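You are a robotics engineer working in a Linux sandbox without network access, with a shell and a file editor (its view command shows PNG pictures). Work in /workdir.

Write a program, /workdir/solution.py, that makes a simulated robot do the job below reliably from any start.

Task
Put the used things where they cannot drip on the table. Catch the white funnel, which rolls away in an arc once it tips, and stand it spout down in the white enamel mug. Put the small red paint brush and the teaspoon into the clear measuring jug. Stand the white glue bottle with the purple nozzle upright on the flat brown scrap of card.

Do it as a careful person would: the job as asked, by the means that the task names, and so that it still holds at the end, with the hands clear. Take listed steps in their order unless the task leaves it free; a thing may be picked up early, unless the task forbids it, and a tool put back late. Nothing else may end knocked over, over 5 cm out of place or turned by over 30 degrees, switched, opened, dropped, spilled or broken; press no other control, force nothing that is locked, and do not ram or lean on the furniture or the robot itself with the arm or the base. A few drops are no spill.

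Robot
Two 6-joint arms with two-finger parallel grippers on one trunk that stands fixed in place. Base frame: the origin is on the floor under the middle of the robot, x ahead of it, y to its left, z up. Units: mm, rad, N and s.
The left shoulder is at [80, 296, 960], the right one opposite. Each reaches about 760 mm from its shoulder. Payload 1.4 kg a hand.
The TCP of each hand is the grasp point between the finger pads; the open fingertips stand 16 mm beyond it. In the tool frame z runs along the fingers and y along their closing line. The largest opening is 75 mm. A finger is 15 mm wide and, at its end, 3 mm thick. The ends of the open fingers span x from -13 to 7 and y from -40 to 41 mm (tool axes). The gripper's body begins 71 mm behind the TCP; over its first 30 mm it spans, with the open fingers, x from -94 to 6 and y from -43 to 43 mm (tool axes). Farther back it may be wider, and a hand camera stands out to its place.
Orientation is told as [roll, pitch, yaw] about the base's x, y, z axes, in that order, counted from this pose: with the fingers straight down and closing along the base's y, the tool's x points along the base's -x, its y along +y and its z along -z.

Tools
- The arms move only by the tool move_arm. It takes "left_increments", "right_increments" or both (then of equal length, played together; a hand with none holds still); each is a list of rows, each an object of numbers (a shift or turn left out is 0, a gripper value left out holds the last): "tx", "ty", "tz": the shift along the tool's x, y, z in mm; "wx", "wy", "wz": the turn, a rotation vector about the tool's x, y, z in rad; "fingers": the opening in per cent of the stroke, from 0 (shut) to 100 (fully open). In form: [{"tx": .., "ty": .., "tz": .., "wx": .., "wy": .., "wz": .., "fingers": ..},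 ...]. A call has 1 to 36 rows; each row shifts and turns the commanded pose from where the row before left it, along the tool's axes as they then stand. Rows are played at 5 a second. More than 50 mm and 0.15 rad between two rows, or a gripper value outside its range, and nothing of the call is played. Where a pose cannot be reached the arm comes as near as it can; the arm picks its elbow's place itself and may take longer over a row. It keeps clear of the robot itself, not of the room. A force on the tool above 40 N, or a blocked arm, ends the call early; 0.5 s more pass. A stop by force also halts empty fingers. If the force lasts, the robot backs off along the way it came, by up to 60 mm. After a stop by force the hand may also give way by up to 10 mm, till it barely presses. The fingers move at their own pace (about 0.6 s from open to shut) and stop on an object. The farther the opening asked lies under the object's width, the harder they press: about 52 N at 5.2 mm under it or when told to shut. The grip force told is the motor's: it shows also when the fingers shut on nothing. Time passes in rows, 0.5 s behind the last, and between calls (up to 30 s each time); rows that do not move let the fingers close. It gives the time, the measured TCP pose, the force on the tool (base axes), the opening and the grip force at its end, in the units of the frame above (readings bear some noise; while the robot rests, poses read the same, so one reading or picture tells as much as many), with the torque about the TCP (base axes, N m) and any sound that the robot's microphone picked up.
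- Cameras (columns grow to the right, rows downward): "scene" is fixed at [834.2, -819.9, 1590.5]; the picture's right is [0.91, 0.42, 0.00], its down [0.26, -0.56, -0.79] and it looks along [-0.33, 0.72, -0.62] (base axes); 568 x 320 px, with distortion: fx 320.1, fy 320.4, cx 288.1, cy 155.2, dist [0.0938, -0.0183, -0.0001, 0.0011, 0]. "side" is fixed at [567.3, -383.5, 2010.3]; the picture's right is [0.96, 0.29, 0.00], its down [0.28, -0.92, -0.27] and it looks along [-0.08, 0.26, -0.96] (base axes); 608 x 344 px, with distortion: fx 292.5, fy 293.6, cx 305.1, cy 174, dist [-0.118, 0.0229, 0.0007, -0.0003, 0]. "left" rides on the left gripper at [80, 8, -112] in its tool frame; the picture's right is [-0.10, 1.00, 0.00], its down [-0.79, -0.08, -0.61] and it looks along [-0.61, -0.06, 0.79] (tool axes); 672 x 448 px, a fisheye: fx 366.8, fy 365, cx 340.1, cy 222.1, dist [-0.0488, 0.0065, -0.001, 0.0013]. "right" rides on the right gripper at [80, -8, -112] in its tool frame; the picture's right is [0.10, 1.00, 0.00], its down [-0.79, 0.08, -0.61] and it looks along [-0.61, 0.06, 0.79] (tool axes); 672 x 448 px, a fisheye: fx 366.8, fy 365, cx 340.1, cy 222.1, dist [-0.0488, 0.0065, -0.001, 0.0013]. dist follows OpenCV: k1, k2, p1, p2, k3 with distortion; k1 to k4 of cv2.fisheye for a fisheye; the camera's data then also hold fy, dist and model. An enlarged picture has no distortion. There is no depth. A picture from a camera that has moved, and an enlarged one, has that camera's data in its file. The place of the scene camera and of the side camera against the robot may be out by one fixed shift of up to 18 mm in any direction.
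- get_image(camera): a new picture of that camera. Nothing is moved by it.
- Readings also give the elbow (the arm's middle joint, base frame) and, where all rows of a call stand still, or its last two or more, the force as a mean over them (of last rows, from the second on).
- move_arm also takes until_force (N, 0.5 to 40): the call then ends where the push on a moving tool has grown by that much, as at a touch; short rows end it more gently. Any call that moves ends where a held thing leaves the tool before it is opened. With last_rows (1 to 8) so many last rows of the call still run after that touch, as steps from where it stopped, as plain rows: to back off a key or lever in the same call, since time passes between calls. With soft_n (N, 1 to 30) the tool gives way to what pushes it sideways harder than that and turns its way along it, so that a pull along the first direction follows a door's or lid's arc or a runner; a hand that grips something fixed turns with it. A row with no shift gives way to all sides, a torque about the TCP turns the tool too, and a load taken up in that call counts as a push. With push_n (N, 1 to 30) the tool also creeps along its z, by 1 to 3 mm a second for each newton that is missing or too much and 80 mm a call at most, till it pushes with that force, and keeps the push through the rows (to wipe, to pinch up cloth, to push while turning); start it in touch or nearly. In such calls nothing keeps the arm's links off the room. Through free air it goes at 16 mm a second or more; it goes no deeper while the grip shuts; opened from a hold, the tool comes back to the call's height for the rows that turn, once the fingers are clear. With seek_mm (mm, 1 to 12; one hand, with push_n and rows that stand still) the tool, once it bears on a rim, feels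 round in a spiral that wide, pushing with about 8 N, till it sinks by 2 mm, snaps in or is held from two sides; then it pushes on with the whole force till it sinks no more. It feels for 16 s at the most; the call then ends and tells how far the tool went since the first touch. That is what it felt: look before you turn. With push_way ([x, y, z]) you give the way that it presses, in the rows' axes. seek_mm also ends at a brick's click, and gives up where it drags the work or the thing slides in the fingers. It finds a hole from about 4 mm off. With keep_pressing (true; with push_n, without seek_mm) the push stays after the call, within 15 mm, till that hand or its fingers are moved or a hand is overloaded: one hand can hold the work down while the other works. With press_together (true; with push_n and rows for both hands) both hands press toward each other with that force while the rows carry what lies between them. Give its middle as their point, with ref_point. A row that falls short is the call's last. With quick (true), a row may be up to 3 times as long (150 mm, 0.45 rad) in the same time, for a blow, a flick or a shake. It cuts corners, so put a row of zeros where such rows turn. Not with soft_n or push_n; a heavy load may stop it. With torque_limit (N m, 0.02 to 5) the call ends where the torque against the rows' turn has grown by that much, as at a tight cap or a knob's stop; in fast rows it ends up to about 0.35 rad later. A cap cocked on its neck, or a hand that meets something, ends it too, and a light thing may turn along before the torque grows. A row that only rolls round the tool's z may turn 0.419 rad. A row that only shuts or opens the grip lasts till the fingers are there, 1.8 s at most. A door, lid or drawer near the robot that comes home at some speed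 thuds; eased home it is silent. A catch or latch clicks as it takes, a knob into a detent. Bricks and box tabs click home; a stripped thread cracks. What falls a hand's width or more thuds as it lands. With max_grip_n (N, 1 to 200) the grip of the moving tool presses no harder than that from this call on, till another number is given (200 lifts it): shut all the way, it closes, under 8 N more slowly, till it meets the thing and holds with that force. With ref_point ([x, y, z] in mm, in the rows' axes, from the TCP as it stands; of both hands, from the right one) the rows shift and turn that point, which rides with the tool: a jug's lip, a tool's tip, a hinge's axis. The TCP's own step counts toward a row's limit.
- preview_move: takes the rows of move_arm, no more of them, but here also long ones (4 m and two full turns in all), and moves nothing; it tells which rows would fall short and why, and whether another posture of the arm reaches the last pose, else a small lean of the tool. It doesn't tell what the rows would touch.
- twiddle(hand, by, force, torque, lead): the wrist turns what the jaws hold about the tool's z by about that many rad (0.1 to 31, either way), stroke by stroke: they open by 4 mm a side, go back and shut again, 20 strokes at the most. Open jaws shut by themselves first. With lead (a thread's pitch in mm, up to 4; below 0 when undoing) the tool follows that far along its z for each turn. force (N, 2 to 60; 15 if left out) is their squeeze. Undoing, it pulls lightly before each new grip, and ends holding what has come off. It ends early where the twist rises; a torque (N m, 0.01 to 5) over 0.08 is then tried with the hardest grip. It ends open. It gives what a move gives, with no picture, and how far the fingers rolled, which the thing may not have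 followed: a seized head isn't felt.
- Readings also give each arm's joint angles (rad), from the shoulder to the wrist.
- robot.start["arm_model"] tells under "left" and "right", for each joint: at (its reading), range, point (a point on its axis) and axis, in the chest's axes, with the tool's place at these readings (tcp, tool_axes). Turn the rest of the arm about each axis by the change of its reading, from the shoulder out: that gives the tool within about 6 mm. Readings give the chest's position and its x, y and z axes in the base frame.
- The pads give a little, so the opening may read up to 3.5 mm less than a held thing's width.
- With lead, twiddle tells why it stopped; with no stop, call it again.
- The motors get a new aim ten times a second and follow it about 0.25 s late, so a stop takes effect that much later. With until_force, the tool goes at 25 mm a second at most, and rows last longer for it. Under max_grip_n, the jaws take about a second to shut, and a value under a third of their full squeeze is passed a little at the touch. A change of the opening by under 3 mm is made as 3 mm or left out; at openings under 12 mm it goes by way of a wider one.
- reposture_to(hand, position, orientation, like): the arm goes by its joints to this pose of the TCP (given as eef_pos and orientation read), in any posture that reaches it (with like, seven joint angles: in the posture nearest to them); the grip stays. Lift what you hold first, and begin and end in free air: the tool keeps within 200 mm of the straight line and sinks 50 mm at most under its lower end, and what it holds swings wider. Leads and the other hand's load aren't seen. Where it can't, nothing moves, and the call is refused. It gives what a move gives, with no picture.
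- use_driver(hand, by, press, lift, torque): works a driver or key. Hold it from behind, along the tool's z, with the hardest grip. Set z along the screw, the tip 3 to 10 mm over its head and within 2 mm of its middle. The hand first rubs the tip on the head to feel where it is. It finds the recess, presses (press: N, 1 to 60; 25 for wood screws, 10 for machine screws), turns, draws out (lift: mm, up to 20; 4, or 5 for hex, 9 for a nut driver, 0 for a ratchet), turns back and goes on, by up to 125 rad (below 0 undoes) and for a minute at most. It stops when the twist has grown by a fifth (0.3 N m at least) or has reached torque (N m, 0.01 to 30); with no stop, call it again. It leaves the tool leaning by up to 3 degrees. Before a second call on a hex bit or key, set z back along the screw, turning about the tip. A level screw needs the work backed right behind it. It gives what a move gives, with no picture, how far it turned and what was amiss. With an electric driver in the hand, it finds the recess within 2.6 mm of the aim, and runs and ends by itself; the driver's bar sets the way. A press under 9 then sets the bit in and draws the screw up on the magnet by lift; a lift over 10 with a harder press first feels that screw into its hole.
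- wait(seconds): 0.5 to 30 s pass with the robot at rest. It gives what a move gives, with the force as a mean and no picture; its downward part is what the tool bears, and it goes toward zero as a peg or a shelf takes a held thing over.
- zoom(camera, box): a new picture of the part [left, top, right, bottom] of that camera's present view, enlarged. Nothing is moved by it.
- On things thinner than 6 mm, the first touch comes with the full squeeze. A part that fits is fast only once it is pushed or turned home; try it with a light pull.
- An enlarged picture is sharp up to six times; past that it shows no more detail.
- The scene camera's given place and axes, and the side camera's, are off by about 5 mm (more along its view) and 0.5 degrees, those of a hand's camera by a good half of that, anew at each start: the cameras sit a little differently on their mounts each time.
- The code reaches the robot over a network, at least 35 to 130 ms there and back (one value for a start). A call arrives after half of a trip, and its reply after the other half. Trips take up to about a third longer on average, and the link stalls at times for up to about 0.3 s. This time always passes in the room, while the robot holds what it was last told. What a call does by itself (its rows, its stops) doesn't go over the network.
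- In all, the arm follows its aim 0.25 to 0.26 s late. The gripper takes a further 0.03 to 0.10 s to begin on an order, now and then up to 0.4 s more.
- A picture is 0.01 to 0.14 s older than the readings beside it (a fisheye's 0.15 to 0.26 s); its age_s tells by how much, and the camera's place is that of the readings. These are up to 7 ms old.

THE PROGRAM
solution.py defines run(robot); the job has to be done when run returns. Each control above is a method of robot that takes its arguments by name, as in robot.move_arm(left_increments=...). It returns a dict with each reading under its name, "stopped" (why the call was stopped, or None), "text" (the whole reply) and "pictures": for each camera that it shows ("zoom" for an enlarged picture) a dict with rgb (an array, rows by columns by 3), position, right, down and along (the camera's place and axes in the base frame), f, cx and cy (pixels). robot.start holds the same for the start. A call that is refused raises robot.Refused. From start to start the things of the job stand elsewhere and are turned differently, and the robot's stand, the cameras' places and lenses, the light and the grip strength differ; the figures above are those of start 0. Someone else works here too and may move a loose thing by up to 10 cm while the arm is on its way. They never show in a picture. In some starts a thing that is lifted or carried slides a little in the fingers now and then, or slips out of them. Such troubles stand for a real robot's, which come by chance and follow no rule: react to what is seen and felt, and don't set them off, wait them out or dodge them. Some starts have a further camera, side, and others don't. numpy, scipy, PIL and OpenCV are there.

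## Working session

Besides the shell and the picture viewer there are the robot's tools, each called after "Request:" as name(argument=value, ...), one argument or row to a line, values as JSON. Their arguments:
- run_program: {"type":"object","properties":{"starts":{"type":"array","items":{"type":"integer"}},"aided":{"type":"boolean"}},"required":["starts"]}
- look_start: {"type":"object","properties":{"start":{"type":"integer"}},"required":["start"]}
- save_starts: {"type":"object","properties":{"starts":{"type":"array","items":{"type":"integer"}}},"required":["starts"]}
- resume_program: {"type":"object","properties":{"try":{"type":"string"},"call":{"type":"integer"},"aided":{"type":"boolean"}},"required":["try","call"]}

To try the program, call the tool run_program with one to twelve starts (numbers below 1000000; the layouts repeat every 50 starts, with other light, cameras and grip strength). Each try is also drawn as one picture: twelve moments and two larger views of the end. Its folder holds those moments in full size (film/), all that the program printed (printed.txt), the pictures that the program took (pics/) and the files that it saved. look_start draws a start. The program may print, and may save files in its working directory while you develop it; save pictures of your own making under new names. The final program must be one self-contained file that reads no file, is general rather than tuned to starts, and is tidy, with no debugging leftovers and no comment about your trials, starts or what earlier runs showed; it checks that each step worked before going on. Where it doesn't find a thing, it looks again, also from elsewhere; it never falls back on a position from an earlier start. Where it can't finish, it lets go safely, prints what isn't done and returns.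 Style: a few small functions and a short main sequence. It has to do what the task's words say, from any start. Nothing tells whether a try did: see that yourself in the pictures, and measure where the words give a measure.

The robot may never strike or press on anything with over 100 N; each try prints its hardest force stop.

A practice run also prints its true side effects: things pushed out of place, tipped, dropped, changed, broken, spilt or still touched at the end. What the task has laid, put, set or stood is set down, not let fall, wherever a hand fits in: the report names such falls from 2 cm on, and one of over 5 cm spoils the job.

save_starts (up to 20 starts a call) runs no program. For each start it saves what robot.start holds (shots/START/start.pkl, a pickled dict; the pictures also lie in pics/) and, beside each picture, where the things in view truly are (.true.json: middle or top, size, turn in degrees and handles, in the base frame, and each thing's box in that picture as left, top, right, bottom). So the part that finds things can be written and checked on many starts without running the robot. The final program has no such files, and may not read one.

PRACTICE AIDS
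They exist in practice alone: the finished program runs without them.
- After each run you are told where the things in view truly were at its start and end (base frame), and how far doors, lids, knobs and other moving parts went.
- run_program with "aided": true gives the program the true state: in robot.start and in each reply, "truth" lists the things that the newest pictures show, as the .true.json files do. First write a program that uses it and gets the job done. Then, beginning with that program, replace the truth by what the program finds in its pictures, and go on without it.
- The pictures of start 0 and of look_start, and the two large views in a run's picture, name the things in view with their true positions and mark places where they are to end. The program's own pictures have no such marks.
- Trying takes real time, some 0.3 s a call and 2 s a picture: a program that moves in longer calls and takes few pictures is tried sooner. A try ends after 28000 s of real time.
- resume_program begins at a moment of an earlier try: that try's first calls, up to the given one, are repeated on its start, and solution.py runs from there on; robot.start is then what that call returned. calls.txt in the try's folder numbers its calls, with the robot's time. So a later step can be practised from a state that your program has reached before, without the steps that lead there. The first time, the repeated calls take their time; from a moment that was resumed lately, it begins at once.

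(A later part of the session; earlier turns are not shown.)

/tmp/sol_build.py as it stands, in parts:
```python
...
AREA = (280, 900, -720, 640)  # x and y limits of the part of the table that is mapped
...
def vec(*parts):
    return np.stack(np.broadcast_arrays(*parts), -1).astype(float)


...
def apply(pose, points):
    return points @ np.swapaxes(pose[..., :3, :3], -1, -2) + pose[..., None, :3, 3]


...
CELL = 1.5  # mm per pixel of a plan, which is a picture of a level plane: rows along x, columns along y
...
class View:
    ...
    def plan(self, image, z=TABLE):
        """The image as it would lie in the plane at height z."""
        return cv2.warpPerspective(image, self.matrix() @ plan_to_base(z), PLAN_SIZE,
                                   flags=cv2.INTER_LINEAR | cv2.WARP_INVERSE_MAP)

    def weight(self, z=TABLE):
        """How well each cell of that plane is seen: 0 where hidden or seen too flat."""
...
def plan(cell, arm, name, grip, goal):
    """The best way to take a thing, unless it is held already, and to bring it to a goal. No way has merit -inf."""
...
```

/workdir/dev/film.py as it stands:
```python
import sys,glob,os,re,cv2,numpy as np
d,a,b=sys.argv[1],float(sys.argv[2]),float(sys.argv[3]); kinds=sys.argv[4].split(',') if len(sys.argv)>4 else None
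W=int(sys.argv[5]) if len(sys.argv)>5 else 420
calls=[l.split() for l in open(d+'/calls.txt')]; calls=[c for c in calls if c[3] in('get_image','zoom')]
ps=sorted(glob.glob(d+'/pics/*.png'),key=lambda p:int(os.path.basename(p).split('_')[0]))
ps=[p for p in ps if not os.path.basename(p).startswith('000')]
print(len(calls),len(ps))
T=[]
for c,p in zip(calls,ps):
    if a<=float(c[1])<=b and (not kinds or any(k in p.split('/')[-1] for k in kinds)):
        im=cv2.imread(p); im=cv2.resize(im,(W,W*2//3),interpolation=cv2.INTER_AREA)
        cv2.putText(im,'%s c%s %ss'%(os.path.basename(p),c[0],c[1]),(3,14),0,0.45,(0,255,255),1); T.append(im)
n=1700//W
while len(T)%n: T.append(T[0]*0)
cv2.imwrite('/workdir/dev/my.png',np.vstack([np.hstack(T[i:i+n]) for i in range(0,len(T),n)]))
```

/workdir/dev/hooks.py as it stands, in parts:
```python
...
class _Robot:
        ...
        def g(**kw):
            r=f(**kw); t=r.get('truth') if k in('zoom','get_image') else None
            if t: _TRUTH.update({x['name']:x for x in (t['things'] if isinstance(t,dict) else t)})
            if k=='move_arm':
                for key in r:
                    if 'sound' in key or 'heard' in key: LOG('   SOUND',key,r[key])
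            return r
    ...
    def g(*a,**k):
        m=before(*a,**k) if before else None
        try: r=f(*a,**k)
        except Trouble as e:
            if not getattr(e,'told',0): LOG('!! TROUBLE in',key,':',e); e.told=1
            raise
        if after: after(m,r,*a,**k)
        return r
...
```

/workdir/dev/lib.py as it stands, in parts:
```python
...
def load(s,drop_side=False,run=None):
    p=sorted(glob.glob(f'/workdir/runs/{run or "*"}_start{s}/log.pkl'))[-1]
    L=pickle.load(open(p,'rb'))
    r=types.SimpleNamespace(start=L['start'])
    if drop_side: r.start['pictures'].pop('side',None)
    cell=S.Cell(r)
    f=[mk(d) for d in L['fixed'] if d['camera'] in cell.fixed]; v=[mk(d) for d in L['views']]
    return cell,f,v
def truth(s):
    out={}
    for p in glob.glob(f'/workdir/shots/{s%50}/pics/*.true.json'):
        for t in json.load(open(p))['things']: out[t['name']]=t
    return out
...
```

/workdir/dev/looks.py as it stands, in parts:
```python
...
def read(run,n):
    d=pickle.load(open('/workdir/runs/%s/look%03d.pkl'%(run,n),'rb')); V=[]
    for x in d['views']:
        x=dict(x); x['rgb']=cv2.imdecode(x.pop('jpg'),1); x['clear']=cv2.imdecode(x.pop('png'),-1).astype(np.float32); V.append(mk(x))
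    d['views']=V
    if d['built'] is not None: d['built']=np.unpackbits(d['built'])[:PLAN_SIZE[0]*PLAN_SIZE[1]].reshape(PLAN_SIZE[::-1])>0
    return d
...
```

View /workdir/dev/my.png

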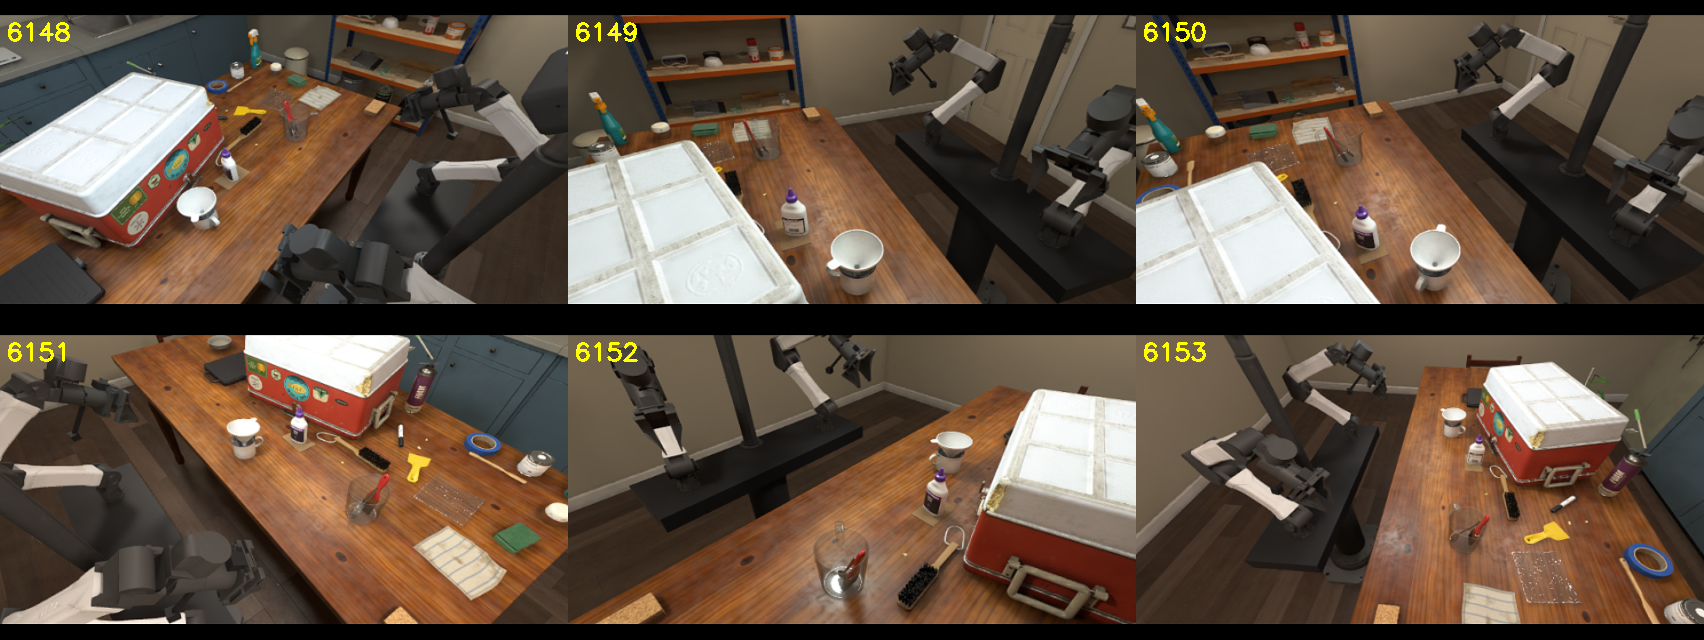

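```bash
cd /workdir; grep -H "left the tool\|no longer\|missed" runs/0[3-5]*/printed.txt | sed 's/printed.txt:/ /; s/; the commanded.*//; s/runs.//' | cut -c1-170; ls -d runs/0[3-5]* | wc -l; grep -n "stopped\|left the" runs/058_start6148/calls.txt | head
```

```text
030_start226/ g brush - the right arm stopped: stopped in row 9 (right hand): the held thing left the tool
030_start236/ g spoon - the right arm stopped: stopped in row 7 (right hand): the held thing left the tool
030_start242/ g spoon - the right arm stopped: stopped in row 27 (right hand): the held thing left the tool
030_start245/ g brush - the right arm stopped: stopped in row 7 (right hand): the held thing left the tool
030_start245/ g spoon - the right arm stopped: stopped in row 6 (right hand): the held thing left the tool
030_start245/ g spoon - the fingers missed the spoon
033_start251/ g spoon - the right arm stopped: stopped in row 7 (right hand): the held thing left the tool
033_start251/ g spoon - the right arm stopped: stopped in row 10 (right hand): the held thing left the tool
033_start251/ g spoon - the left arm stopped: stopped in row 3 (left hand): the held thing left the tool
033_start257/ g spoon - the fingers missed the spoon
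033_start257/ g spoon - the fingers missed the spoon
034_start6116/ deliver brush - the right arm stopped: stopped in row 4 (right hand): the held thing left the tool
034_start6117/ deliver brush - the fingers missed the brush
034_start6117/ deliver brush - the right arm stopped: stopped in row 7 (right hand): the held thing left the tool
034_start6118/ deliver spoon - the spoon is no longer held
034_start6118/ deliver spoon - the right arm stopped: stopped in row 1 (right hand): the held thing left the tool
034_start6118/ deliver bottle - the left arm stopped: stopped in row 7 (left hand): the held thing left the tool
038_start311/ g spoon - the fingers missed the spoon
038_start311/ g spoon - the right arm stopped: stopped in row 2 (right hand): the held thing left the tool
038_start328/ g brush - the right arm stopped: stopped in row 7 (right hand): the held thing left the tool
038_start328/ g spoon - the fingers missed the spoon
038_start328/ g spoon - the right arm stopped: stopped in row 3 (right hand): the held thing left the tool
038_start339/ g bottle - the left arm stopped: stopped in row 7 (left hand): the held thing left the tool
046_start328/ g spoon - the right arm stopped: stopped in row 7 (right hand): the held thing left the tool
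046_start328/ g spoon - the right arm stopped: stopped in row 12 (right hand): the held thing left the tool
046_start328/ g spoon - the right arm stopped: stopped in row 7 (right hand): the held thing left the tool
046_start388/ g brush - the right arm stopped: stopped in row 6 (right hand): the held thing left the tool
046_start388/ g spoon - the right arm stopped: stopped in row 7 (right hand): the held thing left the tool
046_start6117/ g brush - the fingers missed the brush
047_start6121/ deliver spoon - the fingers missed the spoon
047_start6122/ deliver spoon - the right arm stopped: stopped in row 8 (right hand): the held thing left the tool
047_start6122/ deliver spoon - the right arm stopped: stopped in row 18 (right hand): the held thing left the tool
047_start6124/ deliver spoon - the right arm stopped: stopped in row 20 (right hand): the held thing left the tool
049_start6124/ {'stopped': 'stopped in row 20 (right hand): the held thing left the tool
050_start6126/ deliver bottle - the left arm stopped: stopped (left hand): the held thing left the tool
052_start6139/ deliver brush - the right arm stopped: stopped in row 8 (right hand): the held thing left the tool
052_start6139/ deliver brush - the right arm stopped: stopped in row 7 (right hand): the held thing left the tool
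052_start6139/ deliver bottle - the left arm stopped: stopped (left hand): the held thing left the tool
056_start6145/ deliver spoon - the right arm stopped: stopped in row 15 (right hand): the held thing left the tool
056_start6146/ deliver spoon - the right arm stopped: stopped in row 12 (right hand): the held thing left the tool
056_start6147/ deliver spoon - the right arm stopped: stopped in row 1 (right hand): the held thing left the tool
058_start6148/ deliver spoon - the right arm stopped: stopped in row 6 (right hand): the held thing left the tool
058_start6153/ deliver spoon - the right arm stopped: stopped in row 12 (right hand): the held thing left the tool
84
```

```bash
cd /workdir/dev; export OMP_NUM_THREADS=1; cat > t_slip.py <<'E'
from looks import *
import re
R=[]
for p in sorted(glob.glob('/workdir/runs/*/log.txt')):
    run=p.split('/')[-2]
    if int(run[:3])<25: continue
    L=open(p).read().split('\n')
    for i,l in enumerate(L):
        if ' look ' in l and ('deliver carry' in l or 'deliver pick_up' in l) and any('hold spoon' in x for x in L[i+1:i+3]):
            n=int(l.split()[3]); d=pickle.load(open('/workdir/runs/%s/look%03d.pkl'%(run,n),'rb'))
            a=[a for a in d['arms'].values() if a['thing']=='spoon'][0]; H=a['hold']; out='ok'
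            for x in L[i+1:]:
                if 'left the tool' in x or 'no longer' in x: out='SLIP +%ds'%(int(x.split()[0])-int(l.split()[0])); break
                if ' look ' in x and ('in_place' in x or 'update' in x): break
            tips=apply(H,vec([7,-8],0,16)); mid=np.interp(tips[:,2],(62,100,132,140),(4.5,-1,-5,-5.5))
            over=(mid-tips[:,0])*-np.sign(H[0,2])
            R.append((out,run,'w %.1f'%a['width'],'station %.0f'%tips[:,2].mean(),'overlap',over.round(1),'lean %.2f'%np.arccos(-H[2,2])))
for r in R:
    if r[0]!='ok': print(*r)
A=np.array([[float(r[3].split()[1]),r[5].max(),r[5].min(),float(r[6].split()[1])] for r in R if r[0]=='ok']); print(len(A)); print(np.percentile(A,[0,10,25,50,75,90,100],axis=0))
E
python3 t_slip.py; cd ..; for r in 056_start6145 056_start6146 056_start6147 058_start6148 058_start6153; do echo $r; head -3 runs/$r/calls.txt; done | head -8
```

```text
SLIP +6s 027_start138 w 6.7 station 100 overlap [7.4 9.5] lean 1.57
SLIP +15s 027_start138 w 7.5 station 121 overlap [0.4 3.5] lean 1.24
SLIP +4s 029_start201 w 7.4 station 109 overlap [ 3.9 -0.2] lean 1.17
SLIP +5s 029_start213 w 7.6 station 114 overlap [2.3 4. ] lean 1.33
SLIP +9s 030_start242 w 0.9 station 119 overlap [-4.  -2.5] lean 1.35
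SLIP +4s 030_start245 w 7.7 station 120 overlap [2.2 2. ] lean 1.46
SLIP +4s 033_start251 w 7.8 station 121 overlap [-1.8  2.3] lean 1.17
SLIP +6s 033_start251 w 8.2 station 120 overlap [0.  1.8] lean 1.33
SLIP +10s 038_start311 w 7.6 station 121 overlap [4.3 5. ] lean 1.39
SLIP +6s 046_start328 w 7.7 station 121 overlap [3.2 4.7] lean 1.35
SLIP +5s 046_start328 w 7.9 station 120 overlap [3.4 4.2] lean 1.39
91
[[ 93.    -1.5   -8.8    0.83]
 [102.     0.3   -4.1    1.16]
 [109.5    1.85  -2.3    1.31]
 [118.     3.8    0.1    1.41]
 [121.     5.4    3.25   1.58]
 [122.     7.3    5.3    1.91]
 [126.    18.4   11.9    2.32]]
056_start6145
1 2.0 s move_arm
2 4.7 s move_arm
3 6.0 s move_arm
056_start6146
1 2.0 s move_arm
2 4.8 s move_arm
3 6.0 s move_arm
```

Request:
run_program(
  starts=[6154,6155,6156,6157,6158,6159],
)

```text
start 6154: the program ran to its end; ended at 485 s after 492 calls; force stops 0; side effects: none; picture: runs/059_start6154/film.png
truly, at the start (base frame, mm): funnel middle [591.0, -31.0, 942.0], turned 19.0 degrees; enamel mug middle [629.0, 325.0, 920.0], turned 43.0 degrees; paint brush middle [480.0, -440.0, 887.0], turned -78.0 degrees; measuring jug middle [640.0, -401.0, 952.0], turned 45.0 degrees; teaspoon middle [429.0, -305.0, 887.0], turned -2.0 degrees; glue bottle middle [472.0, 314.0, 967.0], turned 179.0 degrees; scrap card middle [729.0, 40.0, 881.0], turned -90.0 degrees; sanding block middle [480.0, -700.0, 895.0], turned -90.0 degrees
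truly, at the end (base frame, mm): funnel middle [623.0, 323.0, 946.0], turned 55.0 degrees; enamel mug middle [629.0, 325.0, 920.0], turned 43.0 degrees; paint brush middle [665.0, -410.0, 970.0], turned -179.0 degrees; measuring jug middle [640.0, -401.0, 952.0], turned 45.0 degrees; teaspoon middle [631.0, -426.0, 938.0], turned 170.0 degrees; glue bottle middle [717.0, 49.0, 970.0], turned 159.0 degrees; scrap card middle [729.0, 40.0, 881.0], turned -90.0 degrees
truly, parts that move: cooler latch turns from 0 (shut) to 90 (open) degrees: -0 at the start, -0 to -0 on the way, -0 at the end; tool case clasp turns from 0 (shut) to 75 (open) degrees: 0 at the start, 0 to 0 on the way, 0 at the end; tool case lid turns from 0 (shut) to 105 (open) degrees: -0 at the start, -0 to -0 on the way, -0 at the end; plain end carrying handle turns from 0 (shut) to 168 (open) degrees: -0 at the start, -0 to -0 on the way, -0 at the end; cooler lid turns from 0 (shut) to 100 (open) degrees: -0 at the start, -0 to -0 on the way, -0 at the end; drain end carrying handle turns from 0 (shut) to 168 (open) degrees: -0 at the start, -0 to -0 on the way, -0 at the end

start 6155: the program ran to its end; ended at 444 s after 404 calls; force stops 0; side effects: none; picture: runs/059_start6155/film.png
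truly, at the start (base frame, mm): funnel middle [561.0, -112.0, 942.0], turned -82.0 degrees; enamel mug middle [402.0, 225.0, 920.0], turned 180.0 degrees; paint brush middle [418.0, -468.0, 887.0], turned -97.0 degrees; measuring jug middle [590.0, -413.0, 952.0], turned -16.0 degrees; teaspoon middle [403.0, -59.0, 887.0], turned -47.0 degrees; glue bottle middle [500.0, 336.0, 967.0], turned 69.0 degrees; scrap card middle [679.0, 90.0, 881.0], turned -90.0 degrees; sanding block middle [430.0, -650.0, 895.0], turned -90.0 degrees
truly, at the end (base frame, mm): funnel middle [424.0, 230.0, 946.0], turned 37.0 degrees; enamel mug middle [402.0, 225.0, 920.0], turned 180.0 degrees; paint brush middle [613.0, -410.0, 970.0], turned 179.0 degrees; measuring jug middle [590.0, -413.0, 952.0], turned -16.0 degrees; teaspoon middle [585.0, -410.0, 947.0], turned 170.0 degrees; glue bottle middle [682.0, 90.0, 970.0], turned 77.0 degrees; scrap card middle [679.0, 90.0, 881.0], turned -90.0 degrees; sanding block middle [430.0, -650.0, 895.0], turned -90.0 degrees
truly, parts that move: cooler latch turns from 0 (shut) to 90 (open) degrees: -0 at the start, -0 to -0 on the way, -0 at the end; tool case clasp turns from 0 (shut) to 75 (open) degrees: 0 at the start, 0 to 0 on the way, 0 at the end; tool case lid turns from 0 (shut) to 105 (open) degrees: -0 at the start, -0 to -0 on the way, -0 at the end; plain end carrying handle turns from 0 (shut) to 168 (open) degrees: -0 at the start, -0 to -0 on the way, -0 at the end; cooler lid turns from 0 (shut) to 100 (open) degrees: -0 at the start, -0 to -0 on the way, -0 at the end; drain end carrying handle turns from 0 (shut) to 168 (open) degrees: -0 at the start, -0 to -0 on the way, -0 at the end

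start 6156: the program ran to its end; ended at 509 s after 414 calls; force stops 0; side effects: none; picture: runs/059_start6156/film.png
truly, at the start (base frame, mm): funnel middle [569.0, 92.0, 942.0], turned 43.0 degrees; enamel mug middle [553.0, 288.0, 920.0], turned -96.0 degrees; paint brush middle [470.0, -371.0, 887.0], turned -74.0 degrees; measuring jug middle [617.0, -338.0, 952.0], turned 80.0 degrees; teaspoon middle [557.0, -121.0, 887.0], turned -59.0 degrees; glue bottle middle [436.0, 263.0, 967.0], turned -29.0 degrees; scrap card middle [729.0, 140.0, 881.0], turned -90.0 degrees; sanding block middle [480.0, -600.0, 895.0], turned -90.0 degrees
truly, at the end (base frame, mm): funnel middle [542.0, 299.0, 946.0], turned -156.0 degrees; enamel mug middle [553.0, 288.0, 920.0], turned -96.0 degrees; paint brush middle [649.0, -354.0, 970.0], turned -179.0 degrees; measuring jug middle [617.0, -338.0, 952.0], turned 80.0 degrees; teaspoon middle [622.0, -366.0, 943.0], turned 163.0 degrees; glue bottle middle [732.0, 142.0, 970.0], turned -14.0 degrees; scrap card middle [729.0, 140.0, 881.0], turned -90.0 degrees; sanding block middle [480.0, -600.0, 895.0], turned -90.0 degrees
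truly, parts that move: cooler latch turns from 0 (shut) to 90 (open) degrees: -0 at the start, -0 to -0 on the way, -0 at the end; tool case clasp turns from 0 (shut) to 75 (open) degrees: 0 at the start, 0 to 0 on the way, 0 at the end; plain end carrying handle turns from 0 (shut) to 168 (open) degrees: -0 at the start, -0 to -0 on the way, -0 at the end; cooler lid turns from 0 (shut) to 100 (open) degrees: -0 at the start, -0 to -0 on the way, -0 at the end; drain end carrying handle turns from 0 (shut) to 168 (open) degrees: -0 at the start, -0 to -0 on the way, -0 at the end
deliver spoon - the spoon has moved

start 6157: the program ran to its end; ended at 1719 s after 1229 calls; force stops 1, the hardest at 40 N; side effects: teaspoon on the floor; teaspoon was dropped, not set down; picture: runs/059_start6157/film.png
truly, at the start (base frame, mm): funnel middle [601.0, -27.0, 942.0], turned 3.0 degrees; enamel mug middle [597.0, 279.0, 920.0], turned 155.0 degrees; paint brush middle [475.0, -468.0, 887.0], turned -9.0 degrees; measuring jug middle [589.0, -234.0, 952.0], turned 160.0 degrees; teaspoon middle [422.0, -29.0, 887.0], turned -99.0 degrees; glue bottle middle [423.0, 315.0, 967.0], turned -30.0 degrees; scrap card middle [729.0, 90.0, 881.0], turned -90.0 degrees; sanding block middle [480.0, -650.0, 895.0], turned -90.0 degrees
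truly, at the end (base frame, mm): funnel middle [614.0, 265.0, 946.0], turned -65.0 degrees; enamel mug middle [597.0, 279.0, 920.0], turned 155.0 degrees; paint brush middle [640.0, -241.0, 970.0], turned -179.0 degrees; measuring jug middle [589.0, -234.0, 952.0], turned 160.0 degrees; teaspoon middle [272.0, -96.0, 26.0], turned 152.0 degrees; glue bottle middle [732.0, 90.0, 970.0], turned -18.0 degrees; scrap card middle [729.0, 90.0, 881.0], turned -90.0 degrees
truly, parts that move: cooler latch turns from 0 (shut) to 90 (open) degrees: -0 at the start, -0 to -0 on the way, -0 at the end; tool case clasp turns from 0 (shut) to 75 (open) degrees: 0 at the start, 0 to 0 on the way, 0 at the end; plain end carrying handle turns from 0 (shut) to 168 (open) degrees: -0 at the start, -0 to -0 on the way, -0 at the end; tool case lid turns from 0 (shut) to 105 (open) degrees: -0 at the start, -0 to -0 on the way, -0 at the end; cooler lid turns from 0 (shut) to 100 (open) degrees: -0 at the start, -0 to -0 on the way, -0 at the end; drain end carrying handle turns from 0 (shut) to 168 (open) degrees: -0 at the start, -0 to -0 on the way, -0 at the end
deliver brush - the brush has moved
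deliver spoon - the right arm stopped: stopped in row 8 (right hand): the held thing left the tool; the commanded pose is now the measured one
deliver spoon - the right arm stopped: stopped in row 7 (right hand): the held thing left the tool; the commanded pose is now the measured one
deliver spoon - the right arm stopped: stopped in row 1 (right hand): the force on the tool passed its limit at 40 N (the readings are from after the stop); the commanded pose is now the measured one
deliver spoon - the spoon or the jug is not to be seen
deliver spoon - the spoon or the jug is not to be seen
deliver spoon - the spoon or the jug is not to be seen
deliver spoon - the spoon or the jug is not to be seen
deliver spoon - the spoon or the jug is not to be seen
deliver spoon - the spoon or the jug is not to be seen
deliver spoon - the spoon or the jug is not to be seen
deliver spoon - the spoon or the jug is not to be seen
deliver spoon - the spoon or the jug is not to be seen
deliver spoon - the spoon or the jug is not to be seen
deliver spoon - the spoon or the jug is not to be seen
Not done: the spoon is not in its place.

start 6158: the program ran to its end; ended at 770 s after 698 calls; force stops 0; side effects: none; picture: runs/059_start6158/film.png
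truly, at the start (base frame, mm): funnel middle [397.0, 50.0, 942.0], turned 103.0 degrees; enamel mug middle [529.0, 273.0, 920.0], turned 52.0 degrees; paint brush middle [394.0, -438.0, 887.0], turned -126.0 degrees; measuring jug middle [568.0, -413.0, 952.0], turned -179.0 degrees; teaspoon middle [515.0, -121.0, 887.0], turned 1.0 degrees; glue bottle middle [376.0, 327.0, 967.0], turned 118.0 degrees; scrap card middle [679.0, 90.0, 881.0], turned -90.0 degrees; sanding block middle [430.0, -650.0, 895.0], turned -90.0 degrees
truly, at the end (base frame, mm): funnel middle [511.0, 257.0, 946.0], turned -140.0 degrees; enamel mug middle [529.0, 273.0, 920.0], turned 52.0 degrees; paint brush middle [619.0, -427.0, 970.0], turned 159.0 degrees; measuring jug middle [568.0, -413.0, 952.0], turned -179.0 degrees; teaspoon middle [586.0, -400.0, 938.0], turned -154.0 degrees; glue bottle middle [681.0, 91.0, 970.0], turned 115.0 degrees; scrap card middle [679.0, 90.0, 881.0], turned -90.0 degrees; sanding block middle [430.0, -650.0, 895.0], turned -90.0 degrees
truly, parts that move: cooler latch turns from 0 (shut) to 90 (open) degrees: -0 at the start, -0 to -0 on the way, -0 at the end; tool case clasp turns from 0 (shut) to 75 (open) degrees: 0 at the start, 0 to 0 on the way, 0 at the end; tool case lid turns from 0 (shut) to 105 (open) degrees: -0 at the start, -0 to -0 on the way, -0 at the end; plain end carrying handle turns from 0 (shut) to 168 (open) degrees: -0 at the start, -0 to -0 on the way, -0 at the end; drain end carrying handle turns from 0 (shut) to 168 (open) degrees: -0 at the start, -0 to -0 on the way, -0 at the end; cooler lid turns from 0 (shut) to 100 (open) degrees: -0 at the start, -0 to -0 on the way, -0 at the end
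deliver spoon - the right arm stopped: stopped in row 8 (right hand): the held thing left the tool; the commanded pose is now the measured one
deliver spoon - no way to move the spoon

start 6159: the program ran to its end; ended at 866 s after 686 calls; force stops 0; side effects: none; picture: runs/059_start6159/film.png
truly, at the start (base frame, mm): funnel middle [570.0, 71.0, 942.0], turned 9.0 degrees; enamel mug middle [580.0, 258.0, 920.0], turned 85.0 degrees; paint brush middle [447.0, -193.0, 887.0], turned -94.0 degrees; measuring jug middle [506.0, -362.0, 952.0], turned -5.0 degrees; teaspoon middle [575.0, -123.0, 887.0], turned -110.0 degrees; glue bottle middle [408.0, 179.0, 967.0], turned 110.0 degrees; scrap card middle [729.0, 140.0, 881.0], turned -90.0 degrees; sanding block middle [480.0, -600.0, 895.0], turned -90.0 degrees
truly, at the end (base frame, mm): funnel middle [587.0, 237.0, 946.0], turned -50.0 degrees; enamel mug middle [580.0, 258.0, 920.0], turned 85.0 degrees; paint brush middle [524.0, -373.0, 971.0], turned 158.0 degrees; measuring jug middle [502.0, -362.0, 952.0], turned 0.0 degrees; teaspoon middle [507.0, -371.0, 952.0], turned 150.0 degrees; glue bottle middle [728.0, 138.0, 970.0], turned 178.0 degrees; scrap card middle [729.0, 140.0, 881.0], turned -90.0 degrees; sanding block middle [480.0, -600.0, 895.0], turned -90.0 degrees
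truly, parts that move: cooler latch turns from 0 (shut) to 90 (open) degrees: -0 at the start, -0 to -0 on the way, -0 at the end; tool case clasp turns from 0 (shut) to 75 (open) degrees: 0 at the start, 0 to 0 on the way, 0 at the end; plain end carrying handle turns from 0 (shut) to 168 (open) degrees: -0 at the start, -0 to -0 on the way, -0 at the end; cooler lid turns from 0 (shut) to 100 (open) degrees: -0 at the start, -0 to -0 on the way, -0 at the end; drain end carrying handle turns from 0 (shut) to 168 (open) degrees: -0 at the start, -0 to -0 on the way, -0 at the end
deliver spoon - the spoon has moved
deliver spoon - the right arm stopped: stopped in row 9 (right hand): the held thing left the tool; the commanded pose is now the measured one
deliver spoon - the right arm stopped: stopped in row 7 (right hand): the held thing left the tool; the commanded pose is now the measured one
deliver spoon - the right arm stopped: stopped in row 18 (right hand): the held thing left the tool; the commanded pose is now the measured one
deliver bottle - the left arm stopped: stopped (left hand): the held thing left the tool; the commanded pose is now the measured one
```

```bash
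cd /workdir; awk '{printf "%s:%s:%s ", $1,$2,substr($4,1,4)}' runs/059_start6157/calls.txt | tr ' ' '\n' | awk -F: '$2>330 && $2<700' | awk -F: '{if($3!=p){printf "\n%s@%s %s",$1,$2,$3} else printf "+"; p=$3}' | grep move | tr '\n' ' '; python3 dev/film.py runs/059_start6157 330 700 right 280
```

```text
291@331.4 move++ 300@346.8 move++ 310@356.6 move+++++++++++ 342@394.2 move+ 350@403.3 move 357@412.4 move+++++++ 371@427.6 move++++ 386@446.0 move 389@450.4 move 392@456.2 move 395@462.6 move 398@466.0 move 401@473.0 move+ 405@484.5 move 408@490.4 move 411@496.9 move 414@500.1 move 417@507.1 move++ 426@537.5 move+ 434@542.5 move++++++++ 453@565.4 move 456@569.6 move 459@575.4 move 462@581.8 move 465@585.1 move 468@592.2 move+ 472@603.6 move 475@609.4 move 478@615.8 move 481@619.0 move 484@626.1 move++ 493@648.5 move++ 502@654.5 move++++++++ 535@685.0 move 538@689.4 move 541@695.2 move 629 629
```

View /workdir/dev/my.png

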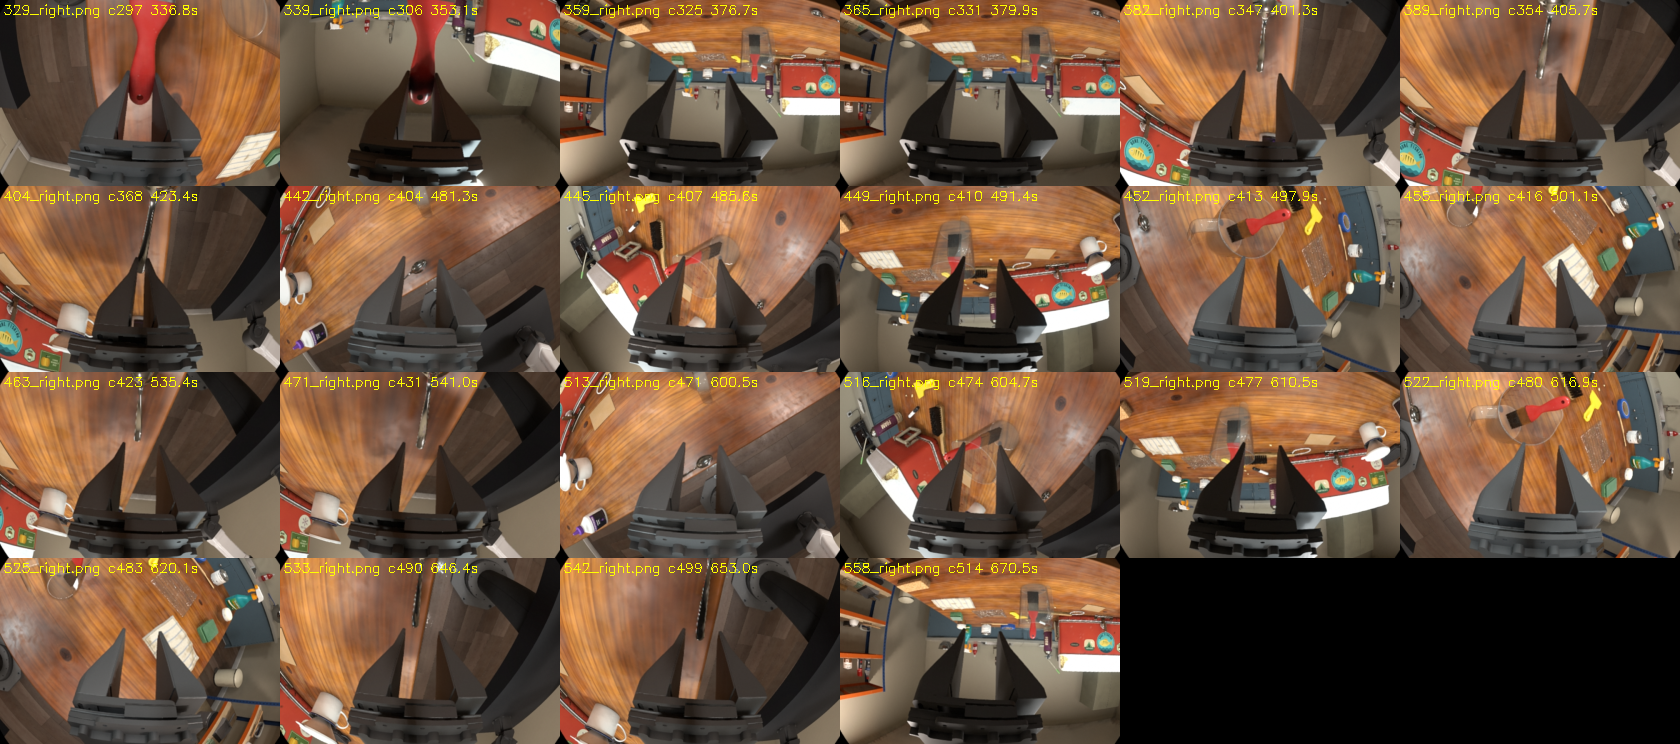

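```bash
cd /workdir; sed -n '426,445p;499,512p' runs/059_start6157/calls.txt | tr '\n' ';'; ls runs/059_start6157 runs/059_start6157/film; cat /tmp/peek.py; python3 - <<'E'
import glob,cv2,numpy as np,os
ps=sorted(glob.glob('/workdir/runs/059_start6157/pics/*.png'),key=lambda p:int(os.path.basename(p).split('_')[0]))
sel=[p for p in ps if 541<=int(os.path.basename(p).split('_')[0])<=556]; print([os.path.basename(p) for p in sel])
T=[cv2.resize(cv2.imread(p),(560,373)) for p in sel if 'left' not in p][:3]
cv2.imwrite('/workdir/dev/my.png',np.hstack(T))
E
```

```text
426 537.5 s move_arm;427 538.7 s move_arm;428 539.8 s wait;429 539.8 s get_image;430 541.0 s wait;431 541.0 s get_image;432 541.3 s zoom;433 541.3 s zoom;434 542.5 s move_arm;435 543.7 s move_arm;436 544.8 s move_arm;437 545.8 s move_arm;438 548.3 s move_arm;439 549.2 s move_arm;440 550.4 s move_arm;441 552.3 s move_arm;442 557.9 s move_arm;443 558.0 s zoom;444 558.0 s zoom;445 558.1 s zoom;499 653.0 s get_image;500 653.2 s zoom;501 653.3 s zoom;502 654.5 s move_arm;503 655.6 s move_arm;504 656.8 s move_arm;505 658.0 s move_arm;506 658.8 s move_arm;507 659.8 s move_arm;508 660.9 s move_arm;509 662.9 s move_arm;510 668.2 s move_arm;511 669.3 s wait;512 669.3 s get_image;runs/059_start6157:
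calls.txt
film
film.png
pics
printed.txt
solution.py

runs/059_start6157/film:
00_0s.png
01_36s.png
02_117s.png
03_161s.png
04_260s.png
05_365s.png
06_592s.png
07_819s.png
08_1016s.png
09_1189s.png
10_1469s.png
11_1719s.png
import numpy as np
def run(robot):
    s=robot.start
    print(s['t'],s['right_eef_pos'],s['right_orientation'],s['right_grip_width'])
    for c in ('scene','side'):
        p=robot.get_image(camera=c)['pictures'][c]; d=np.array([680,-170,1000])-p['position']
        u=p['cx']+p['f']*(d@p['right'])/(d@p['along']); v=p['cy']+p['f']*(d@p['down'])/(d@p['along'])
        robot.zoom(camera=c,box=[u-70,v-45,u+70,v+45])
['542_right.png', '543_zoom.png', '544_zoom.png', '556_left.png']
```

View /workdir/dev/my.png

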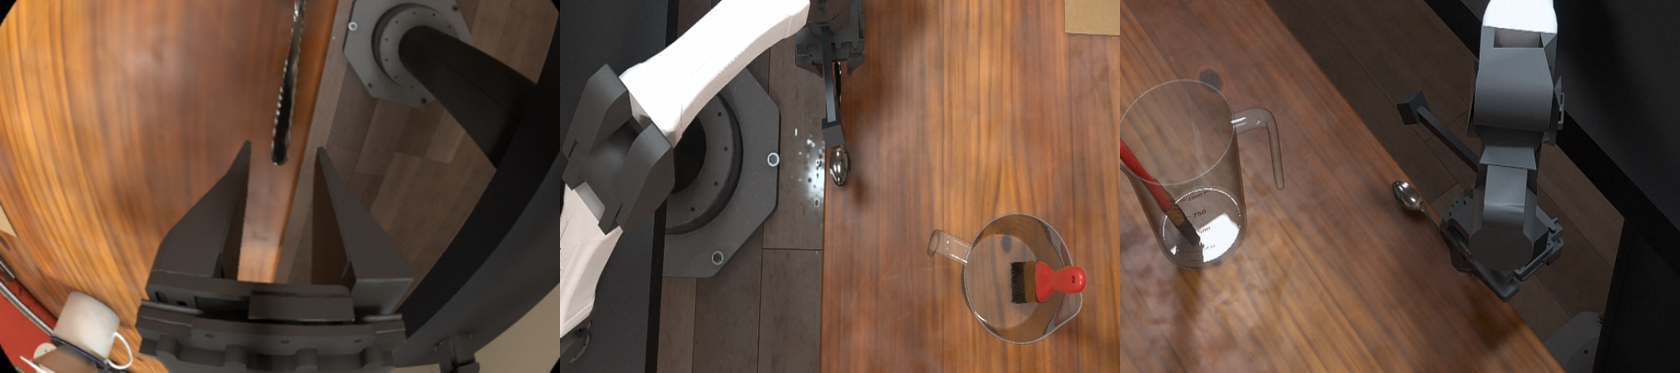

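Request:
save_starts(
  starts=[6157,6159],
)

```text
shots/6157: start.pkl, pics/000_scene.true.json, pics/000_right.true.json, pics/000_left.true.json, pics/000_side.true.json
shots/6159: start.pkl, pics/000_scene.true.json, pics/000_right.true.json, pics/000_left.true.json, pics/000_side.true.json
```

```bash
cd /workdir/dev; export OMP_NUM_THREADS=1; cat t_route.py; cat test.json; grep -n "_TEST" hooks.py | head; cat > t_edge.py <<'E'
from looks import *
def front_edge(views):
    weights=[view.weight() for view in views]
    tone=sum(w*view.plan(view.rgb)[...,0] for w,view in zip(weights,views)).sum(1)/(sum(weights).sum(1)+1)
    return AREA[0]+CELL*gaussian_filter1d(tone,2,order=1)[:130].argmax(),tone
def fe2(views):
    red=[np.median([view.plan(view.rgb)[...,0]],0) for view in views]
for p in sorted(glob.glob('/workdir/runs/*/log.txt')):
    run=p.split('/')[-2]
    if int(run[:3])<25: continue
    n=[int(l.split()[4]) for l in open(p) if 'survey dumped' in l]
    if not n: continue
    d=read(run,n[0]); V=d['views']; e,t=front_edge(V); g=gaussian_filter1d(t,2,order=1)[:130]; k=g.argmax(); g2=g.copy(); g2[max(k-8,0):k+9]=0
    print(run[4:],truth(int(run.split('start')[1]))['scrap card']['centre'][0] if truth(int(run.split('start')[1])) else '',e,'%.1f/%.1f'%(g[k],g2.max()),end=' | ')
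E
python3 t_edge.py
```

```text
from t_plan import *
import collections
def go(cell,a,q,o,tag,w):
    t=time.time()
    try: r=Space(a,cell.cloud(a)).route(q); n=len(r)
    except Trouble: n='X'; r=[q]
    Q=np.vstack([np.linspace(x,y,20) for x,y in zip([a.joints()]+r[:-1],r)]); s=str(n)
    if a.thing:
        m=apply(forward(a.hand,Q)@inv(a.hold),SHAPES[a.thing].mean(0)[None])[:,0]
        if m[:,0].min()<370 or m[:,2].max()>1260: s+='(x%.0f z%.0f)'%(m[:,0].min(),m[:,2].max())
    if outreach(Q).min()<70: s+='(r%.0f)'%outreach(Q).min()
    o.append(s); put(a,q,w)
def play(cell,name):
    o=[]
    for k in range(5):
        try: j=choose(cell,name)
        except Trouble: return o+['FAIL']
        a=j.arm; H=j.hold; D=frame(cell,j.goal)@j.down; T=cell.where(name)@H; w=np.mean(j.grip.width)
        o.append('%s%s>%s %.0f'%(a.hand[0],j.grip.make.__name__[3:6],j.goal.base or ('tab' if j.goal.rise else 'air'),j.merit))
        put(a,a.joints(),j.grip.opening); go(cell,a,inverse(a.hand,T@BACK),o,'',w); a.thing,a.hold,a.grip=name,H,j.grip; put(a,inverse(a.hand,LIFT@T),w)
        go(cell,a,inverse(a.hand,frame(cell,j.goal)@j.above@H),o,'',w)
        if not j.goal.rise:
            b=cell.other(a); j=plan(cell,b,name,RIM,GOALS[name]); o.append('rim %.0f'%j.merit)
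            if j.merit==-np.inf: return o+['FAIL']
            put(b,b.joints(),42); go(cell,b,inverse(b.hand,D@j.hold@BACK),o,'',7); put(b,inverse(b.hand,D@j.hold),7); b.thing,b.hold,b.grip=name,j.hold,RIM
            a.thing=a.grip=None; put(a,inverse(a.hand,shift(z=8)@D@H@BACK),60); go(cell,a,mirrored(a.hand,PARKED),o,'',60)
            a=b; H=j.hold; D=frame(cell,j.goal)@j.down; go(cell,a,inverse(a.hand,frame(cell,j.goal)@j.above@H),o,'',7)
        cell.things[name]=D; a.thing=a.grip=None; put(a,inverse(a.hand,shift(z=8)@D@H@BACK),j.grip.opening); go(cell,a,mirrored(a.hand,PARKED),o,'',60)
        if j.goal is GOALS[name]:
            if name=='brush':
                z=D[:3,2]; az=np.arctan2(z[1],z[0]); off=(j.down[:2,3]@[np.cos(az),np.sin(az)]); cell.things[name]=shift(*D[:2,3],885)@stood(0,0,0,az,np.arctan2(51-off,140),0)
            cell.done.add(name); return o
        cell.laid[name].append(middle(name,D))
    return o+['FAIL']
for s in range(int(sys.argv[1]),int(sys.argv[2]),2):
    cell=fake(s); print(s,' | '.join(n[:2]+': '+' '.join(play(cell,n)) for n in HOME),flush=True)
{}
54:    if _TEST.get('only') and not _TEST.get('seen'):
55:        _TEST['seen']=1
58:        if 'funnel' not in _TEST['only']:
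59:            f=c.things['funnel']; _TEST['ghost']=apply(c.things['mug']@shift(z=7),SHAPES['funnel']); c.fixtures=np.vstack([c.fixtures,_TEST['ghost']])
90:_TEST=_js.load(open('/workdir/dev/test.json')).get(_os.getcwd().split('start')[-1],{}) if _os.path.exists('/workdir/dev/test.json') else {}
97:    d=_TEST.get('drop')
99:        _TEST.pop('drop'); k=int(len(rows)*d[2]); _send(a,rows[:k]+[{'fingers':70}],end); LOG('FORCED DROP at',a.pose()[:3,3])
104:    LOG(str(_TEST))
105:    if _TEST.get('only'):
107:            if n not in _TEST['only']: HOME.pop(n)
start114 729.0 373.0 13.6/1.1 | start120 729.0 376.0 12.9/1.0 | start123 729.0 377.5 14.8/1.4 | start125 679.0 341.5 8.5/1.4 | start130 679.0 329.5 12.1/0.8 | start132 679.0 329.5 15.2/1.4 | start133 679.0 341.5 9.9/1.4 | start134 729.0 392.5 6.2/2.8 | start135 729.0 373.0 9.3/0.6 | start137 729.0 383.5 5.7/1.2 | start138 729.0 377.5 10.5/1.5 | start139 729.0 383.5 9.0/1.2 | start140 679.0 335.5 9.2/1.3 | start184 729.0 386.5 8.4/1.0 | start143 729.0 386.5 11.8/1.0 | start144 729.0 382.0 13.6/1.1 | start146 729.0 383.5 15.2/0.9 | start147 729.0 383.5 10.7/1.3 | start148 679.0 334.0 13.1/1.3 | start150 729.0 383.5 9.4/0.8 | start201 729.0 392.5 14.4/1.0 | start203 679.0 326.5 7.6/2.5 | start208 679.0 343.0 8.7/1.0 | start210 729.0 380.5 7.7/1.6 | start213 729.0 377.5 13.3/1.1 | start215 679.0 337.0 15.0/1.8 | start222 729.0 379.0 6.0/1.4 | start224 679.0 323.5 10.2/1.3 | start226 679.0 332.5 16.6/1.4 | start227 729.0 380.5 11.3/1.2 | start229 729.0 382.0 7.5/2.2 | start231 729.0 374.5 12.5/1.5 | start236 729.0 380.5 12.4/1.1 | start241 729.0 377.5 11.7/1.2 | start242 729.0 389.5 10.3/1.2 | start245 679.0 334.0 13.5/1.2 | start242 729.0 389.5 11.3/1.5 | start242 729.0 389.5 11.3/1.4 | start250 729.0 383.5 10.3/0.8 | start251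 729.0 395.5 14.1/1.2 | start252 729.0 380.5 13.1/1.0 | start255 679.0 331.0 13.6/1.1 | start256 729.0 380.5 9.6/1.2 | start257 729.0 377.5 5.6/1.7 | start304 729.0 385.0 11.3/0.9 | start311 729.0 374.5 13.4/1.1 | start328 729.0 376.0 9.5/1.5 | start339 729.0 385.0 12.8/1.0 | start6116 729.0 388.0 12.6/1.0 | start6117 729.0 371.5 4.7/2.9 | start404 729.0 383.5 13.2/0.9 | start410 729.0 376.0 6.1/2.0 | start417 729.0 371.5 4.4/2.1 | start428 729.0 371.5 7.7/1.9 | start431 729.0 376.0 11.9/1.2 | start442 729.0 391.0 7.9/1.1 | start319 729.0 391.0 15.9/2.2 | start328 729.0 376.0 9.7/1.5 | start388 729.0 380.5 11.6/1.3 | start6117 729.0 371.5 4.7/2.7 | 
```

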